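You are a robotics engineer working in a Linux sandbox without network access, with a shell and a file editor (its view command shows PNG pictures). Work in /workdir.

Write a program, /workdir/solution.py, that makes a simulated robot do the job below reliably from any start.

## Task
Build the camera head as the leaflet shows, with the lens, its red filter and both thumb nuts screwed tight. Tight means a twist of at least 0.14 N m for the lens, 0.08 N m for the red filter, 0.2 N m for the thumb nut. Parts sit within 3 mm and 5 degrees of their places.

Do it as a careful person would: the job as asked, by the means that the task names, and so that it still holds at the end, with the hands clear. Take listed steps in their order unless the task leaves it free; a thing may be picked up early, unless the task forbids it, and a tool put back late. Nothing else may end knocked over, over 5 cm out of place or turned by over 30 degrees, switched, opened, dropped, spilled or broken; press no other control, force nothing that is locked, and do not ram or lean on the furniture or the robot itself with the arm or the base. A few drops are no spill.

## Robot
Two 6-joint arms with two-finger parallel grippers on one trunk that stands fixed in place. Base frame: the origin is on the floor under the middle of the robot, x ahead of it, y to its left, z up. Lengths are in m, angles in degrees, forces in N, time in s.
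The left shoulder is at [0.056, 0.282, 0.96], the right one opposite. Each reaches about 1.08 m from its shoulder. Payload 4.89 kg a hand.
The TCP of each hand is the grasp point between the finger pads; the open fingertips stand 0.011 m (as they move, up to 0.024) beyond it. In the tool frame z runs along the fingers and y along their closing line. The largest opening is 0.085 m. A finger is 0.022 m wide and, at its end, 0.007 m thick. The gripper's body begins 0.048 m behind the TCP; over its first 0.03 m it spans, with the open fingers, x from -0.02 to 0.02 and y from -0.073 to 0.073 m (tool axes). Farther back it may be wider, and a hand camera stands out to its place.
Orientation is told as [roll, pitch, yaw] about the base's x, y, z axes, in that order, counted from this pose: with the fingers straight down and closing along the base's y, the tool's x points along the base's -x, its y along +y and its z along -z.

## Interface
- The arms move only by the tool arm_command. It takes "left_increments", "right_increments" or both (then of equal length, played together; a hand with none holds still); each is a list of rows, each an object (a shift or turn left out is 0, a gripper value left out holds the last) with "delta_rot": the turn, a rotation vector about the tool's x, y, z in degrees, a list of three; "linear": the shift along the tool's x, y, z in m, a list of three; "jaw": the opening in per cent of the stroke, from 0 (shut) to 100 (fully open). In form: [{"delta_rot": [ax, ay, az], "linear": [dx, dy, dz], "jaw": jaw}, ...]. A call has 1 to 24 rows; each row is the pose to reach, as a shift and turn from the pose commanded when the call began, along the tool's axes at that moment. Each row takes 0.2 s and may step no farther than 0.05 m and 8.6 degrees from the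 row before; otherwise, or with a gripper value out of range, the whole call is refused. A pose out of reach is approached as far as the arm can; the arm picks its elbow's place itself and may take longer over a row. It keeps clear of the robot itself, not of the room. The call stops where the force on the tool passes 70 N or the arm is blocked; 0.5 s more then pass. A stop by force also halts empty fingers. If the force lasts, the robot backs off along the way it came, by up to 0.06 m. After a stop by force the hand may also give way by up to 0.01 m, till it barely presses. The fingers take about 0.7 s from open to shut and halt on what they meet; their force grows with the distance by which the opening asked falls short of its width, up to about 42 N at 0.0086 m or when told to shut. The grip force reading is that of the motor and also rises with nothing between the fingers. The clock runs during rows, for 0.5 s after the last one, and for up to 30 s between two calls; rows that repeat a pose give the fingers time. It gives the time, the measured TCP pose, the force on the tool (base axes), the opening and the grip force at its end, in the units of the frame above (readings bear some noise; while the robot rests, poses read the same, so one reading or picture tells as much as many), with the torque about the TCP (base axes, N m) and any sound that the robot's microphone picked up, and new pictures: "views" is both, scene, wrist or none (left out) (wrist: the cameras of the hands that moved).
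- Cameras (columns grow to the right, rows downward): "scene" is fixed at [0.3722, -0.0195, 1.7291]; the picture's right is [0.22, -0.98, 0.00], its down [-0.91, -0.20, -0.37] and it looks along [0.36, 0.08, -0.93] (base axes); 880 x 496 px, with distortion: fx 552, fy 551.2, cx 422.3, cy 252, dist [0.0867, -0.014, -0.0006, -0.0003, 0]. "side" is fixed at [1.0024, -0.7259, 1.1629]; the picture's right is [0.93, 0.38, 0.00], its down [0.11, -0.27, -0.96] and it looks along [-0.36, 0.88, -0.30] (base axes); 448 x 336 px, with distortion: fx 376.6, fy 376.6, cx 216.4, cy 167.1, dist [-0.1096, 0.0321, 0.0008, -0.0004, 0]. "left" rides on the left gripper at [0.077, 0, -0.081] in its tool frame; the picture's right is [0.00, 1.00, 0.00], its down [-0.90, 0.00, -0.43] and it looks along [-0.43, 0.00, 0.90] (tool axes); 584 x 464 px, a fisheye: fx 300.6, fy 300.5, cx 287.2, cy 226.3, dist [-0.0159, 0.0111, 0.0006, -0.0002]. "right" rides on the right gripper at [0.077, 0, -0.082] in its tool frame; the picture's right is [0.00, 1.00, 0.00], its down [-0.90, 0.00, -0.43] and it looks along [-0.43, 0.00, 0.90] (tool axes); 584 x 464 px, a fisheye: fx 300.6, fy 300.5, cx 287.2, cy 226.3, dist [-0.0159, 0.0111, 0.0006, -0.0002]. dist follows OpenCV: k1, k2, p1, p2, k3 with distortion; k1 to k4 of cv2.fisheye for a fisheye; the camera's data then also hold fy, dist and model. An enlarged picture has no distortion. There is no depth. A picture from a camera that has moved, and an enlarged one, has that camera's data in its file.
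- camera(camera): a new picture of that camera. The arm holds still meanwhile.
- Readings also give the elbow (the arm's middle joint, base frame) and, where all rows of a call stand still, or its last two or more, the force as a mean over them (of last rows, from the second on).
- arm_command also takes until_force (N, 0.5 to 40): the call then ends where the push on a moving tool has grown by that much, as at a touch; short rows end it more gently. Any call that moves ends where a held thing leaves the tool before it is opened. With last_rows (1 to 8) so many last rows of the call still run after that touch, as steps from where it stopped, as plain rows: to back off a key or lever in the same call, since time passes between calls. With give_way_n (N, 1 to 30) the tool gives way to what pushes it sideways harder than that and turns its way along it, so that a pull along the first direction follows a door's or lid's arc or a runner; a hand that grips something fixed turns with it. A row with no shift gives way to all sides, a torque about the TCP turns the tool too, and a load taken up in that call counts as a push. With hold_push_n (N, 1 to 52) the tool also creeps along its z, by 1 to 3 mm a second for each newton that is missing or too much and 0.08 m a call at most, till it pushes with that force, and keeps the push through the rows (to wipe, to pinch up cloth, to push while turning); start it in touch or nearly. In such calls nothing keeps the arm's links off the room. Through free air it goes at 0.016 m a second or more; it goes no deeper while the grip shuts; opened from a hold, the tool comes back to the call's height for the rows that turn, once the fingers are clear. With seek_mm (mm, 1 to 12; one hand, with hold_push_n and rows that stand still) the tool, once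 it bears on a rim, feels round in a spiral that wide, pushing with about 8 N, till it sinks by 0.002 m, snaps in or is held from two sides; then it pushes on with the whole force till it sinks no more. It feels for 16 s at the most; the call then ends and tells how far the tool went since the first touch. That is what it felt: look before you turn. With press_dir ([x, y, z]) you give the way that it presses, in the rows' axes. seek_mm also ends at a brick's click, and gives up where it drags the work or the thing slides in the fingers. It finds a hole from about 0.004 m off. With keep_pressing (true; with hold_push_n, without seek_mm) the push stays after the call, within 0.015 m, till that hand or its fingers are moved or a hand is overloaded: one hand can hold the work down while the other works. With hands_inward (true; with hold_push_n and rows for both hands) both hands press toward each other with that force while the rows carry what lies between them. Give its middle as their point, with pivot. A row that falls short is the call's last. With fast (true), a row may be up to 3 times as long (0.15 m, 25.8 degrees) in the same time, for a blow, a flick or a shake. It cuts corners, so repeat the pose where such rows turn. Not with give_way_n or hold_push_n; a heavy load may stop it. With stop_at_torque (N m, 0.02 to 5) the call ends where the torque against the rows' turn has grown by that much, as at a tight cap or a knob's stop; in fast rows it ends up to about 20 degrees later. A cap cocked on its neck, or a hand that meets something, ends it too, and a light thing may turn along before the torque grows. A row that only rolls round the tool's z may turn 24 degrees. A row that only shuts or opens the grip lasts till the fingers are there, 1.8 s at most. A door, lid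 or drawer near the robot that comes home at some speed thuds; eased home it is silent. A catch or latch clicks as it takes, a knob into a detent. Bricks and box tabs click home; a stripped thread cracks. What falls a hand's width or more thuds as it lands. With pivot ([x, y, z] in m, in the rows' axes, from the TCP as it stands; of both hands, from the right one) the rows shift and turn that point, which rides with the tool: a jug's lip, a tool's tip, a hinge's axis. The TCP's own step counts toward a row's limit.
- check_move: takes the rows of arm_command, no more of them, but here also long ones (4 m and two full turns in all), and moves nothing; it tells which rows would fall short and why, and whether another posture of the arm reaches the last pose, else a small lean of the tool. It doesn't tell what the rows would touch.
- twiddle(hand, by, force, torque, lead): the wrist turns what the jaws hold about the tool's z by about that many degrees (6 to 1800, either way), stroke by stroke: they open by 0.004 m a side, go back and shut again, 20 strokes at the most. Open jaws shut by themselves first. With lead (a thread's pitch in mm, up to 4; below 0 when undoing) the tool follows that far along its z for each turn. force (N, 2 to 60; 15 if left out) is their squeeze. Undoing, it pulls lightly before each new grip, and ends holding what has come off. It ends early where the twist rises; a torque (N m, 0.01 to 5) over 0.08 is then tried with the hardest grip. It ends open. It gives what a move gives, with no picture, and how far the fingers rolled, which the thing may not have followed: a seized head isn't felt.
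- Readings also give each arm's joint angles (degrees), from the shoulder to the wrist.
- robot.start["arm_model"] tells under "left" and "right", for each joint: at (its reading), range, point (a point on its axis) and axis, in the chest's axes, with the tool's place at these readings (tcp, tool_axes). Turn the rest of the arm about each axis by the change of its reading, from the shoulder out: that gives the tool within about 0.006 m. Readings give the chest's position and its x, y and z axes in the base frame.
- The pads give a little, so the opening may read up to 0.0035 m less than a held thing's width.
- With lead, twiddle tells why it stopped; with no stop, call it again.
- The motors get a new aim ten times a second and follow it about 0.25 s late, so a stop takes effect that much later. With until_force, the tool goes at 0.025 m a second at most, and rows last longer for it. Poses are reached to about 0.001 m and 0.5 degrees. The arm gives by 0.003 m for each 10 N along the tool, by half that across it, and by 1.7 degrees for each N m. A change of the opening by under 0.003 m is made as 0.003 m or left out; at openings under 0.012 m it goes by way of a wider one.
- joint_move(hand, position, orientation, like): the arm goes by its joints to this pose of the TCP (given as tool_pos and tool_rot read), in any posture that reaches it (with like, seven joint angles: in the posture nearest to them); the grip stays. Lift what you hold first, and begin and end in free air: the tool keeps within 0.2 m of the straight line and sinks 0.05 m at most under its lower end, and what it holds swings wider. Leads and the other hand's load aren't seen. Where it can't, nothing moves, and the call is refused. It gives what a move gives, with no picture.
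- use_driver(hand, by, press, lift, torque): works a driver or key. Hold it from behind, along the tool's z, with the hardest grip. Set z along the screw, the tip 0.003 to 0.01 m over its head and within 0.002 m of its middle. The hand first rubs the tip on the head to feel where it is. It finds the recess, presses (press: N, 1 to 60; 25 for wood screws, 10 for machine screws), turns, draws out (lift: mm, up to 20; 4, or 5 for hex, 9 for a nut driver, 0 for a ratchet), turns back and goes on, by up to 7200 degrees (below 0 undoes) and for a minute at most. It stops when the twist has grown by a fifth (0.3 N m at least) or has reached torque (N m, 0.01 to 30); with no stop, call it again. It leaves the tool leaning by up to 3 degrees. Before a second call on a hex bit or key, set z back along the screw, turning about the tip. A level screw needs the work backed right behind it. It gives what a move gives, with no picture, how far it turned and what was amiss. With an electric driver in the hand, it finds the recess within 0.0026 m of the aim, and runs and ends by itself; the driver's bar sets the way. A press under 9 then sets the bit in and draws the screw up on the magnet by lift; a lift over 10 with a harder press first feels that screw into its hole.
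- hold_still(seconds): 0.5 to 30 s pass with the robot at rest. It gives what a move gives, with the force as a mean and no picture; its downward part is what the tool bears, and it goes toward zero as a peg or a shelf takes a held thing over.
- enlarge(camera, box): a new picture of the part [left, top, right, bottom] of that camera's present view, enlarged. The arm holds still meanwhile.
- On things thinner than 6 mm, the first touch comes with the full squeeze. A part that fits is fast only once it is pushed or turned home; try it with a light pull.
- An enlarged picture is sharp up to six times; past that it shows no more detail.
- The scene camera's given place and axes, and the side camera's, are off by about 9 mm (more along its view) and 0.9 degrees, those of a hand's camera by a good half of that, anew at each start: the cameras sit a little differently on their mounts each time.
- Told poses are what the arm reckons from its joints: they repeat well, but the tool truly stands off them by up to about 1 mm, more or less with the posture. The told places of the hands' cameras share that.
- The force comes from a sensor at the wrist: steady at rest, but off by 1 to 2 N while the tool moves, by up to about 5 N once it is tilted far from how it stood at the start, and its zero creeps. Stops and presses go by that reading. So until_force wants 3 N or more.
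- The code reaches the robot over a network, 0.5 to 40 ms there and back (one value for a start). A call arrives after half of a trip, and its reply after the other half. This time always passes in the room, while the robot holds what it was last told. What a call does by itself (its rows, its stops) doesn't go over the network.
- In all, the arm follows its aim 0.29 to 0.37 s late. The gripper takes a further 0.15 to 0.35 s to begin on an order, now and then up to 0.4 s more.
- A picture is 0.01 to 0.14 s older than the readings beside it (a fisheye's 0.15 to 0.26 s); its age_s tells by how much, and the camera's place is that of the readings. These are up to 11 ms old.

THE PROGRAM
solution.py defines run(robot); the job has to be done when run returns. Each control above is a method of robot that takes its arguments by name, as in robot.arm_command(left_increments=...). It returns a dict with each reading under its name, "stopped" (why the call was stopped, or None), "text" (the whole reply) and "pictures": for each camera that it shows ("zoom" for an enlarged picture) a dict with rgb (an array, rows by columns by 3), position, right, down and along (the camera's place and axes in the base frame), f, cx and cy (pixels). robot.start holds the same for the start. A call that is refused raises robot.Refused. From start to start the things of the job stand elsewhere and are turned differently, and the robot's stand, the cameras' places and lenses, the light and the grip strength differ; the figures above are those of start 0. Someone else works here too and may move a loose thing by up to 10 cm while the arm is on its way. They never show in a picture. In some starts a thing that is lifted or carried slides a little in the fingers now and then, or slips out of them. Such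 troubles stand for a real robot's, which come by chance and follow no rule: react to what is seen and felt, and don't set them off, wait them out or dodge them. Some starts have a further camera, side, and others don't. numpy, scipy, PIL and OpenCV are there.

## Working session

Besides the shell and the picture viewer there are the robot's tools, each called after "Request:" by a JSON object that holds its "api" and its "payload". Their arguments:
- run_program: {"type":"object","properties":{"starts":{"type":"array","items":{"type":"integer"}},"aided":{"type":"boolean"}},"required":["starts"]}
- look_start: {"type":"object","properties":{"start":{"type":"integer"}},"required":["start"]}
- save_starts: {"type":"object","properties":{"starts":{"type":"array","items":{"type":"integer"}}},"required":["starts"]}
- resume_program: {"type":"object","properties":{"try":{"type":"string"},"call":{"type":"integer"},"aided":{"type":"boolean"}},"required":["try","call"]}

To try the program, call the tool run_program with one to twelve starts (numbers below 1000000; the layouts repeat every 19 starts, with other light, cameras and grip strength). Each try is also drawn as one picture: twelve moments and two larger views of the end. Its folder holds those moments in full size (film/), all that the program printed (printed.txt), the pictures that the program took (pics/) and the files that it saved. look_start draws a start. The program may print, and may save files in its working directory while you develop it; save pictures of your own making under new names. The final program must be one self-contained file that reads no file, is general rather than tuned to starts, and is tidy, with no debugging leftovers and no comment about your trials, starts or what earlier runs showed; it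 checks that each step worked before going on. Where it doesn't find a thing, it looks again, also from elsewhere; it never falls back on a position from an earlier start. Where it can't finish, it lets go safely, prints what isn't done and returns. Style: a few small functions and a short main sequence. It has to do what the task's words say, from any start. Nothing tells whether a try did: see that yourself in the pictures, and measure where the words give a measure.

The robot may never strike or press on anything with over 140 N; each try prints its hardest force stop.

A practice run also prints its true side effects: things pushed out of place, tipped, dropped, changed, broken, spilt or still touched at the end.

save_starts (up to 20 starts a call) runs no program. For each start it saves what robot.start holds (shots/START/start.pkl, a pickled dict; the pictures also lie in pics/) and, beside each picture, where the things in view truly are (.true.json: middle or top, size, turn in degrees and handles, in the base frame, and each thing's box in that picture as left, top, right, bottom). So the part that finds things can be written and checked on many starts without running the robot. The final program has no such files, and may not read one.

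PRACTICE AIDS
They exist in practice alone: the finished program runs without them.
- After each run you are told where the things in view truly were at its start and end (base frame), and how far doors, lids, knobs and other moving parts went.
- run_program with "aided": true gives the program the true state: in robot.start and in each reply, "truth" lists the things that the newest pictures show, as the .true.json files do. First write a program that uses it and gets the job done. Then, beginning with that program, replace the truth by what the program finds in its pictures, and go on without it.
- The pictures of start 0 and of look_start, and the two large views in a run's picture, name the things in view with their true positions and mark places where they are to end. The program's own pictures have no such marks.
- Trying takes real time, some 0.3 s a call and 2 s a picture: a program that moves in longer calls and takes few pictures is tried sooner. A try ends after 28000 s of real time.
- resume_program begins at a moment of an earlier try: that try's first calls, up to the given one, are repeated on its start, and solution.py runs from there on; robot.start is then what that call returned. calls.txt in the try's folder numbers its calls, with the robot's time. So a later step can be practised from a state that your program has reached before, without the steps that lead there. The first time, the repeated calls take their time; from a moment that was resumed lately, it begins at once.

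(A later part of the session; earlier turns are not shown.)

```bash
cd /workdir; ls; ls dev; wc -l src/*.py; bash dev/lg2.sh 040_start113 | tail -80
```

```text
dev
pics
runs
shots
solution.py
src
start0
base.py
cal.pkl
cal0.py
cal1.py
dims.py
ed.py
exp1.py
exp10.py
exp11.py
exp12.py
exp13.py
exp14.py
exp15.py
exp16.py
exp17.py
exp18.py
exp19.py
exp2.py
exp20.py
exp21.py
exp3.py
exp4.py
exp5.py
exp6.py
exp7.py
exp8.py
exp9.py
exp_common.py
exp_common2.py
hook.py
lg.sh
lg2.sh
m0.png
m1.png
m2.png
mk.sh
mont.py
off.py
sheet.py
sheet2.py
solution_033.py
src_027
t1.py
t10.py
t11.py
t12.py
t13.py
t14.py
t15.py
t16.py
t17.py
t18.py
t19.py
t2.py
t20.py
t21.py
t22.py
t23.py
t24.py
t25.py
t26.py
t27.py
t28.py
t29.py
t3.py
t30.py
t4.py
t5.py
t6.py
t7.py
t8.py
t9.py
truth.pkl
v.png
v2.png
vis0.py
   97 src/a_head.py
  131 src/b_shapes.py
  157 src/b_vision.py
  161 src/c_hand.py
  117 src/d_bench.py
  236 src/e_find.py
  192 src/f_handle.py
  119 src/g_build.py
   57 src/h_main.py
 1267 total
=== 040_start113
 board 0.82 0.56@0 0.57@0 M:ring; 0.78@1 0.46@180 M:thum; 0.78@0 0.41@179 M:thum; 0.81@1 0.41@170 M:red; 0.73@90 M:lens; @ 65 t 124.2
 0.74@90 M:lens; GF/l50/o49 b0.78 h(-22.5 -0.2 41.2|36 0)~0.8 down 0.75@0 M:lens; GT/l0/o49 b0.79 h(0.0 0.0 49.0|0 -0)~0.3 b0.76 h(0.1 0.0 49.0|0 -0)~0.1 fg32 b0.77 h(0.1 0.1 48.9|0 -0)~0.1 in(0.6 -0.1 57.0) T0.1:360 T0.1:360 T0.1:360 T0.1:295! T0.2:0! BODY1.5 b0.83 ok-0.1 @ 148 t 404.4
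 0.84@1 0.43@175 M:red; GT/l0/o50 b0.80 h(-0.3 -0.1 27.0|0 -0)~0.4 b0.86 h(-0.2 -0.1 26.9|-0 -0)~0.2 fg32 b0.84 h(-0.2 -0.1 27.0|0 -0)~0.1 in(-0.2 0.1 97.2) T0.1:360 T0.1:360 T0.1:295! T0.14:0! b0.91 ok-0.1 @ 198 t 583.9
 0.69@0 0.69@180 M:spac; GT/l0/o28 b0.87 h(0.5 -0.5 84.2|-0 0)~1.1 b0.86 h(0.4 -0.5 84.4|-0 0)~0.2 fg32 fg32 SEEK fg32 in(60.1 0.6 11.3) b0.87 ok-1.7 @ 235 t 650.6
 0.71@0 0.71@180 M:spac; GT/l0/o28 STOP[travel<present<install row 8: the held thing left the tool; cp is now the measured one] 
   !! ('it slipped out of the fingers',) ['travel', 'present', 'install']
   M:spac NO; 0.41@91 0.46@91 0.47@91 0.41@88 0.41@93 M:spac; GF/l41/o28 
   !! ('the spacer has been moved',) ['pick', 'fetch', 'install']
   0.47@91 0.47@90 0.41@93 M:spac; GF/l40/o28 
   !! ('the spacer has been moved',) ['pick', 'fetch', 'install']
   0.45@91 0.42@89 M:spac NO; M:spac NO; M:spac NO; M:spac NO; M:spac NO; 0.46@92 0.49@90 M:spac; GF/l40/o28 
   !! ('the spacer has been moved',) ['pick', 'fetch', 'install']
   0.46@90 0.46@91 0.46@90 M:spac NO; 0.49@91 M:spac; GF/l41/o28 
   !! ('the spacer has been moved',) ['pick', 'fetch', 'install']
   0.47@91 0.47@89 0.47@91 0.46@91 M:spac NO; 0.43@89 0.45@89 M:spac NO; M:spac NO; M:spac NO; 0.41@89 M:spac NO; M:spac NO; M:spac NO; M:spac NO; 0.49@91 0.50@89 0.50@91 0.50@89 0.50@91 0.50@89 M:spac; GF/l41/o28 
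   !! ('the spacer has been moved',) ['pick', 'fetch', 'install']
   0.49@90 0.49@90 M:spac; GF/l40/o28 
   !! ('the spacer has been moved',) ['pick', 'fetch', 'install']
   0.46@90 0.47@90 0.47@91 0.47@90 M:spac; GF/l40/o28 
   !! ('the spacer has been moved',) ['pick', 'fetch', 'install']
  
```

```bash
cd /workdir; cat src/a_head.py src/b_shapes.py src/b_vision.py
```

```text
"""Builds the camera head: lens, red filter, two spacers, ring light, two thumb nuts."""
from collections import namedtuple
from contextlib import suppress
from copy import copy
from functools import cache
from itertools import cycle, product, tee

import cv2
import numpy as np
from scipy.optimize import least_squares
from scipy.spatial.transform import Rotation

MM = 0.001
X, Y, Z = np.eye(3)
FINGERS_DOWN = np.diag([-1.0, 1.0, -1.0])


class Failed(Exception):
    """A step did not work."""


# ---------------------------------------------------------------- geometry

def unit(v):
    return v / (np.linalg.norm(v, axis=-1, keepdims=True) + 1e-12)


def norm(v):
    return np.linalg.norm(v, axis=-1)


def cross(a, b):
    return np.array([a[1] * b[2] - a[2] * b[1], a[2] * b[0] - a[0] * b[2], a[0] * b[1] - a[1] * b[0]])


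def turn(vector):
    """Rotation matrix of a rotation vector in degrees."""
    return cv2.Rodrigues(np.radians(np.asarray(vector, float)))[0]


def turn_of(matrix):
    return Rotation.from_matrix(matrix).as_rotvec(degrees=True)


def angle(a, b):
    return np.degrees(np.arctan2(norm(cross(a, b)), a @ b))


def swing(a, b):
    """The shortest rotation vector that takes direction a to b."""
    axis = cross(a, b)
    return unit(axis if norm(axis) > 1e-9 else cross(a, [0.6, 0.8, 0.1])) * angle(a, b)


def heading(v):
    return np.degrees(np.arctan2(v[1], v[0]))


def level(degrees):
    return turn(Z * degrees) @ X


def wrap(degrees):
    return (degrees + 180) % 360 - 180


class Pose(namedtuple("Pose", "p R")):
    """A rigid placing: origin p and axes R."""

    def __matmul__(self, other):
        return Pose(self.p + self.R @ other.p, self.R @ other.R)

    def __call__(self, points):
        return np.asarray(points) @ self.R.T + self.p

    def inverse(self):
        return Pose(-self.R.T @ self.p, self.R.T)

    def moved(self, shift):
        return Pose(self.p + shift, self.R)

    def nudged(self, step):
        """Shifted (mm) and turned (degrees) along its own axes."""
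        return self @ Pose(step[:3] * MM, turn(step[3:]))

    @property
    def axis(self):
        return self.R[:, 2]


def upright(place, yaw=0.0):
    return Pose(np.asarray(place, float), turn(Z * yaw))


def fingers_down(yaw):
    return turn(Z * yaw) @ FINGERS_DOWN


# ---------------------------------------------------------------- shapes

class Lathe:
    """A solid of revolution; its profile lists (radius, height) in mm."""
    CELL = 0.1 * MM

    def __init__(self, profile, x=0, y=0):
        self.profile, self.origin = np.array(profile) * MM, np.array([x, y, 0]) * MM
        self.radius, (self.foot, self.top) = self.profile[:, 0].max(), np.sort(self.profile[:, 1])[[0, -1]]
        cells = np.round((self.profile - [0, self.foot]) / self.CELL + [0, 2]).astype(np.int32)
        section = cv2.fillPoly(np.zeros(cells.max(0)[::-1] + 3, np.uint8), [cells], 1)
        self.section = cv2.erode(section, np.ones((3, 3), np.uint8)) > 0

    def contains(self, points):
        x, y, z = np.moveaxis(points - self.origin, -1, 0)
        row = np.clip((z - self.foot) / self.CELL + 2.5, 0, self.section.shape[0] - 1)
        column = np.minimum(np.hypot(x, y) / self.CELL + 0.5, self.section.shape[1] - 1)
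        return self.section[row.astype(int), column.astype(int)]

    def distance(self, points):
        x, y, z = np.moveaxis(points - self.origin, -1, 0)
        return outside(np.stack([np.hypot(x, y) - self.radius, np.maximum(self.foot - z, z - self.top)], -1))

    def edges(self, eye, gap):
        """Points and directions of its circles and of its flanks as seen from eye."""
        for radius, z in self.profile[self.profile[:, 0] > 0]:
            a = np.linspace(0, 2 * np.pi, int(2 * np.pi * radius / gap) + 12, endpoint=False)
            yield self.origin + np.c_[radius * np.cos(a), radius * np.sin(a), z + 0 * a], np.c_[-np.sin(a), np.cos(a), 0 * a]
        eye = eye - self.origin
        for (radius, low), (upper_radius, high) in zip(self.profile, self.profile[1:]):
            if radius == upper_radius and high - low > gap and 0 < radius < norm(eye[:2]):
                for side in (1, -1):
                    rim = self.origin + radius * level(heading(eye) + side * np.degrees(np.arccos(radius / norm(eye[:2]))))
                    yield line(rim + Z * low, rim + Z * high, gap)


class Block:
    """A box between two corners, given in mm."""

    def __init__(self, low, high):
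        self.origin, self.half = np.add(high, low) * MM / 2, np.subtract(high, low) * MM / 2

    def contains(self, points):
        return (abs(points - self.origin) < self.half - 0.1 * MM).all(-1)

    def distance(self, points):
        return outside(abs(points - self.origin) - self.half)

    def edges(self, eye, gap):
        for along, signs in product(range(3), product((1, -1), repeat=2)):
            yield line(*(self.origin + self.half * np.insert(signs, along, end) for end in (-1, 1)), gap)


def outside(excess):
    return norm(np.maximum(excess, 0)) + np.minimum(excess.max(-1), 0)


def line(start, end, gap):
    count = int(norm(end - start) / gap) + 1
    return start + np.outer((np.arange(count) + 0.5) / count, end - start), np.tile(unit(end - start), (count, 1))


class Shape:
    def __init__(self, name, solids, size, grip=0):
        """size is its width and height, grip the length below its top that the pads may take (mm)."""
        self.name, self.solids = name, solids
        self.width, self.height, self.grip = size[0] * MM, size[1] * MM, grip * MM
        self.middle = Z * self.height / 2
        self.freedoms = [X, Y] if len(solids) == 1 else [X, Y, Z]
        self.hull = np.vstack([points for solid in solids for points, _ in solid.edges(Z, self.width / 20)])
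        self.reach = norm(self.hull - self.middle).max()

    def about(self, middle, R):
        """Its pose with that middle and those axes."""
        return Pose(middle - R @ self.middle, R)

    def flipped(self, pose):
        """The pose turned end for end."""
        return self.about(pose(self.middle), pose.R @ turn(X * 180))

    def joined(self, other, place):
        """This shape with the other one set on it at place."""
        added = [copy(solid) for solid in other.solids]
        for solid in added:
            solid.origin = solid.origin + place
        return Shape(self.name, self.solids + added, (self.width / MM, self.height / MM))

    def distance(self, points):
        return np.min([solid.distance(points) for solid in self.solids], 0)

    def outline(self, eye, gap):
        """The points and directions of the edges that show from eye."""
        points, directions = map(np.vstack, zip(*(edge for solid in self.solids for edge in solid.edges(eye, gap))))
        rays = points[:, None] + unit(eye - points)[:, None] * np.geomspace(0.3 * MM, 2 * self.reach, 28)[:, None]
        hidden = np.any([solid.contains(rays).any(1) for solid in self.solids], 0)
        return points[~hidden], directions[~hidden]


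BOARD_TOP = 0.75
STUD_OFFSET, STUD_TOP, PLATE_TOP, BLOCK_TOP, MOUNT_TOP = 60 * MM, 113 * MM, 12 * MM, 48.3 * MM, 57.7 * MM
STUDS = [Lathe([(0, 12), (3, 12), (3, 111.5), (2, 113), (0, 113)], x) for x in (60, -60)]
BOARD = Shape("board", [Block((-310, -160, -10), (310, 160, 0))], (320, 0))
PEGS = Shape("pegs", [Lathe([(0, 0), (3, 0), (3, 18), (0, 18)], x, 90) for x in (-170, -240)], (6, 18))
SURROUNDINGS = Shape("table and walls", [Block((-2000, -2000, -200), (2000, 2000, -10)), Block((-2000, 450, 0), (2000, 900, 2000)),
                                         Block((-2000, -100, 0), (-720, 450, 2000)), Block((650, -2000, 0), (2000, 450, 300))], (4000, 0))
LEAFLET = Shape("leaflet", [Block((-210, 0, 0), (210, 0.5, 303))], (303, 303))
EASEL = Shape("leaflet and stand", [Block((-212, -2, 0), (212, 170, 308))], (303, 303))
BODY = Shape("camera body", [Block((-77.4, -41.7, 4), (77.4, 41.7, 11.4)), Block((-21.7, -21.7, 12), (21.7, 21.7, 48.3)),
                             Lathe([(13, 48), (17, 48), (17, 57.4), (13, 57.4)])] + STUDS, (84, 113))
STUD_TIP = Shape("stud tip", [Lathe([(0, -9), (3, -9), (3, -1.5), (2, 0), (0, 0)])], (6, 0))
MOUNT_RIM = Shape("mount rim", [Lathe([(17, -0.3), (13.05, -0.3)])], (34, 0))
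MARKS = [(STUD_TIP, np.array([STUD_OFFSET, 0, STUD_TOP])), (STUD_TIP, np.array([-STUD_OFFSET, 0, STUD_TOP])), (MOUNT_RIM, Z * MOUNT_TOP)]
LENS = Shape("lens", [Lathe([(0, 0), (11.5, 0), (12.5, 0.9), (12.5, 4.5), (16, 4.5), (17.5, 6), (17.5, 44.1), (17.1, 44.5),
                             (15.2, 44.5), (15.2, 40.5), (0, 40.5)])], (35, 44.5), 18)
FILTER = Shape("red filter", [Lathe([(0, 9), (13.2, 9), (13.2, 0), (14.2, 0), (15, 0.8), (15, 3.5), (18, 3.5), (18, 11.5),
                                     (17.5, 12), (14.4, 12), (14.4, 10.6), (0, 10.6)])], (36, 12), 7.5)
SPACER = Shape("spacer", [Lathe([(3.5, 0), (7, 0), (7, 85.7), (3.5, 85.7)])], (14, 86), 26)
RING = Shape("ring light", [Lathe([(21.9, 0), (38.8, 0), (38.8, 17.2), (37.5, 17.7), (21.9, 17.7)]),
                            Block((38, -10.8, 12), (72, 10.8, 18)), Block((-72, -10.8, 12), (-38, 10.8, 18)),
                            Lathe([(3.6, 18)], 60), Lathe([(3.6, 18)], -60)], (78, 18), 15)
NUT = Shape("thumb nut", [Lathe([(3.3, 0), (7.5, 0), (7.5, 4), (12.5, 4.3), (12.5, 14.5), (12, 15), (3.9, 15),
                                 (3.3, 14.4)])], (25, 15), 11)


# Where a part's foot ends on the body and at what height it first meets its seat (m); pitch (mm) and least twist (N m) of its thread.
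Seat = namedtuple("Seat", "shape place entry pitch twist", defaults=(0, 0))
SEATS = [Seat(LENS, Z * 53.9 * MM, MOUNT_TOP, 0.8, 0.14), Seat(FILTER, Z * 94.8 * MM, 98.3 * MM, 0.75, 0.08),
         *(Seat(SPACER, stud.origin + Z * PLATE_TOP, STUD_TOP) for stud in STUDS), Seat(RING, Z * 86 * MM, 101 * MM),
         *(Seat(NUT, stud.origin + Z * 104 * MM, STUD_TOP, 1.0, 0.2) for stud in STUDS)]


# ---------------------------------------------------------------- seeing

def camera_pose(picture):
    axes = np.c_[picture["right"], picture["down"], picture["along"]]
    return Pose(np.array(picture["position"]), Rotation.from_matrix(axes).as_matrix())


class View:
    """An undistorted picture. Its camera sits at mount on carrier, the tool or the room."""

    def __init__(self, image, f, centre, carrier, mount=upright((0, 0, 0))):
        self.image, self.f, self.centre, self.carrier, self.mount = image, f, centre, carrier, mount

    @classmethod
    def of(cls, picture, *placing):
        image = np.sqrt(picture["rgb"].astype(np.float32) / 255)
        return cls(image, picture["f"], np.array([picture["cx"], picture["cy"]]), *placing)

    @property
    def camera(self):
        return self.carrier @ self.mount

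    def pixels(self, points):
        seen = self.camera.inverse()(points)
        return seen[..., :2] / seen[..., 2:] * self.f + self.centre

    def levelled(self, middle, grain, half=0):
        """The view as if it looked straight down: grain metres a pixel, half pixels to each side of middle."""
        offset = (self.camera.p - middle) / grain
        flat = View(None, offset[2], half + offset[:2] * [1, -1], Pose(self.camera.p, np.diag([1.0, -1, -1])))
        if half:
            corners = middle + grain * half * np.array([(1, 1, 0), (1, -1, 0), (-1, 1, 0), (-1, -1, 0)])
            warp = cv2.getPerspectiveTransform(*(np.float32(view.pixels(corners)) for view in (self, flat)))
            smooth = cv2.GaussianBlur(self.image, (0, 0), max(0.3, 0.4 * grain * self.scale(middle)))
            flat.image = cv2.warpPerspective(smooth, warp, (2 * half + 1,) * 2, borderValue=(np.nan,) * 3)
        return flat

    def scale(self, point):
        """Pixels per metre at point."""
        return self.f / self.camera.inverse()(point)[2]

    def shows(self, pixels):
        return ((pixels > 3) & (pixels < np.array(self.image.shape[1::-1]) - 4)).all(-1)

    def outline(self, shape, pose, gap):
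        """Edge points of the shape with their pixels and their normals in the picture."""
        points, directions = shape.outline(pose.inverse()(self.camera.p), gap)
        pixels = self.pixels(pose(points))
        along = unit(self.pixels(pose(points + directions * 0.1 * MM)) - pixels)
        return points, pixels, along[:, ::-1] * [1, -1]

    def nearest_edges(self, pixels, normals, reach):
        """Offset along each normal to the likeliest edge within reach (pixels), and its weight."""
        blur = max(0.9, reach / 7)
        offsets = np.arange(-reach - 2 * blur, reach + 2 * blur, blur / 2)
        image = cv2.GaussianBlur(self.image, (0, 0), blur)
        grids = [(pixels[:, None] + offsets[:, None] * normals[:, None] + side * blur * normals[:, None, ::-1] * [1, -1])
                 .astype(np.float32) for side in (-2, 0, 2)]
        profile = np.mean([cv2.remap(image, grid, None, cv2.INTER_CUBIC, borderMode=cv2.BORDER_REPLICATE) for grid in grids], 0)
        slope, offsets = norm(profile[:, 2:] - profile[:, :-2]), offsets[2:-2]
        before, at, after = slope[:, :-2], slope[:, 1:-1], slope[:, 2:]
        merit = ((at > before) & (at >= after)) * at / (at + 0.04) * np.exp(-1.4 * (offsets / reach) ** 2)
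        best = np.arange(len(pixels)), merit.argmax(1)
        finer = np.clip((before - after)[best] / ((before - 2 * at + after)[best] - 1e-9) / 2, -1, 1)
        weight = (merit[best] > 0) * at[best] ** 2 / (at[best] ** 2 + 0.015 ** 2)
        return offsets[best[1]] + finer * blur / 2, weight


def edge_terms(view, shape, pose, reach):
    """How far the edges in view lie off (mm), their weights, and how a change of pose moves them."""
    points, pixels, normals = view.outline(shape, pose, shape.width / 30)
    offsets, weights = view.nearest_edges(pixels, normals, max(2.5, reach * MM * view.scale(pose(shape.middle))))
    seen = view.camera.inverse()(pose(points))
    pull = np.c_[normals, -(normals * seen[:, :2]).sum(1) / seen[:, 2]] @ view.camera.R.T @ pose.R
    slopes = np.c_[pull, np.cross(points - shape.middle, pull) * np.radians(1) / MM]
    shown = view.shows(pixels)
    return (offsets * seen[:, 2] / view.f / MM)[shown], weights[shown], slopes[shown]


def fit(shape, pose, views, leeway, reaches=(2, 2, 1.2, 0.8, 0.5, 0.35, 0.35)):
    """Draws the shape onto the edges in the views; leeway is the doubt in each of its six freedoms (mm, degrees)."""
    stiffness, total = 1 / (np.array(leeway) + 1e-4) ** 2, np.zeros(6)
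    for reach in reaches:
        offsets, weights, slopes = map(np.concatenate, zip(*(edge_terms(view, shape, pose, reach) for view in views)))
        step = np.zeros(6)
        for spread in reach * np.array([0.7, 0.5, 0.35, 0.25, 0.25]):
            weighted = slopes.T * weights / (spread ** 2 + (offsets - slopes @ step) ** 2) / 10
            step = np.linalg.solve(weighted @ slopes + np.diag(stiffness), weighted @ offsets - stiffness * total)
        total += step
        pose = shape.about(*Pose(pose(shape.middle), pose.R).nudged(step))
    return pose


def agreement(shape, pose, views, within=0.35):
    """The share of the shape's edges that the views show within so many mm."""
    offsets, weights, _ = map(np.concatenate, zip(*(edge_terms(view, shape, pose, 2 * within) for view in views)))
    return weights @ np.exp(-(offsets / within) ** 2) / max(len(weights), 20)


def best_fit(shape, guesses, views, leeway):
    """Fits all guesses, then the best one turned about its axis too, where that shows; gives agreement and pose."""
    def best(starts):
        return max((fit(shape, start, views, leeway) for start in starts), key=lambda pose: agreement(shape, pose, views))

    pose = best(guesses)
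    pose = best(pose @ upright((0, 0, 0), yaw) for yaw in (range(-24, 25, 4) if shape is RING else [0]))
    return agreement(shape, pose, views), pose


def edge_field(image):
    """Edge directions as doubled angles, so that dark on light and light on dark count alike."""
    image = cv2.GaussianBlur(image, (0, 0), 0.7)
    gx, gy = cv2.Sobel(image, -1, 1, 0) / 8, cv2.Sobel(image, -1, 0, 1) / 8
    field = np.dstack([(gx * gx - gy * gy).sum(2), 2 * (gx * gy).sum(2)])
    return np.nan_to_num(cv2.GaussianBlur(field / (norm(field)[..., None] + 0.02 ** 2), (0, 0), 0.7))


def search(shape, guesses, view, radius, grain):
    """Slides each guess, all with one middle, by up to radius; gives their best scores and the middles there."""
    middle = guesses[0](shape.middle)
    outlines = [view.levelled(middle, grain).outline(shape, guess, 2 * grain)[1:] for guess in guesses]
    slack, half = int(radius / grain) + 1, int(max(abs(pixels).max() for pixels, _ in outlines)) + 2
    field = edge_field(view.levelled(middle, grain, slack + half).image)
    scores, middles = [], []
    for pixels, normals in outlines:
        columns, rows = np.round(pixels + half).astype(int).T
        template = np.zeros((2 * half + 1, 2 * half + 1, 2), np.float32)
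        doubled = np.c_[normals[:, 0] ** 2 - normals[:, 1] ** 2, 2 * normals.prod(1)]
        template[rows, columns] = doubled / (1.1 + doubled @ doubled.mean(0))[:, None]  # rare directions weigh more
        _, score, _, at = cv2.minMaxLoc(cv2.matchTemplate(field, template, cv2.TM_CCORR))
        scores.append(score / norm(template).sum())
        middles.append(middle + grain * np.array([at[0] - slack, slack - at[1], 0]))
    return np.array(scores), np.array(middles)


def meeting(views, points):
    """The point nearest to the cameras' rays through the points."""
    rays = unit(points - [view.camera.p for view in views])
    across = np.eye(3) - rays[:, :, None] * rays[:, None] + 1e-3 * np.outer(Z, Z)
    return np.linalg.solve(across.sum(0), (across @ points[..., None]).sum(0)[:, 0])


def recognise(shape, middle, turns, views, radius, grain, freedoms=()):
    """The best of the turns for a shape near middle, refined about its own axes in freedoms: score and pose."""
    coarseness = 8
    for _ in range(12):
        guesses = [shape.about(middle, R) for R in turns]
        scores, middles = map(np.array, zip(*(search(shape, guesses, view, radius, grain) for view in views)))
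        best = scores.sum(0).argmax()
        middle, R, radius = meeting(views, middles[:, best]), turns[best], min(radius, 6 * grain)
        coarseness /= 2 if best == 0 else 1
        if coarseness < 1:
            break
        step = np.degrees(coarseness * grain / shape.reach)
        turns = [R] + [R @ turn(axis * step * sign) for axis in freedoms for sign in (1, -1)]
    return scores[:, best].mean(), shape.about(middle, R)
```

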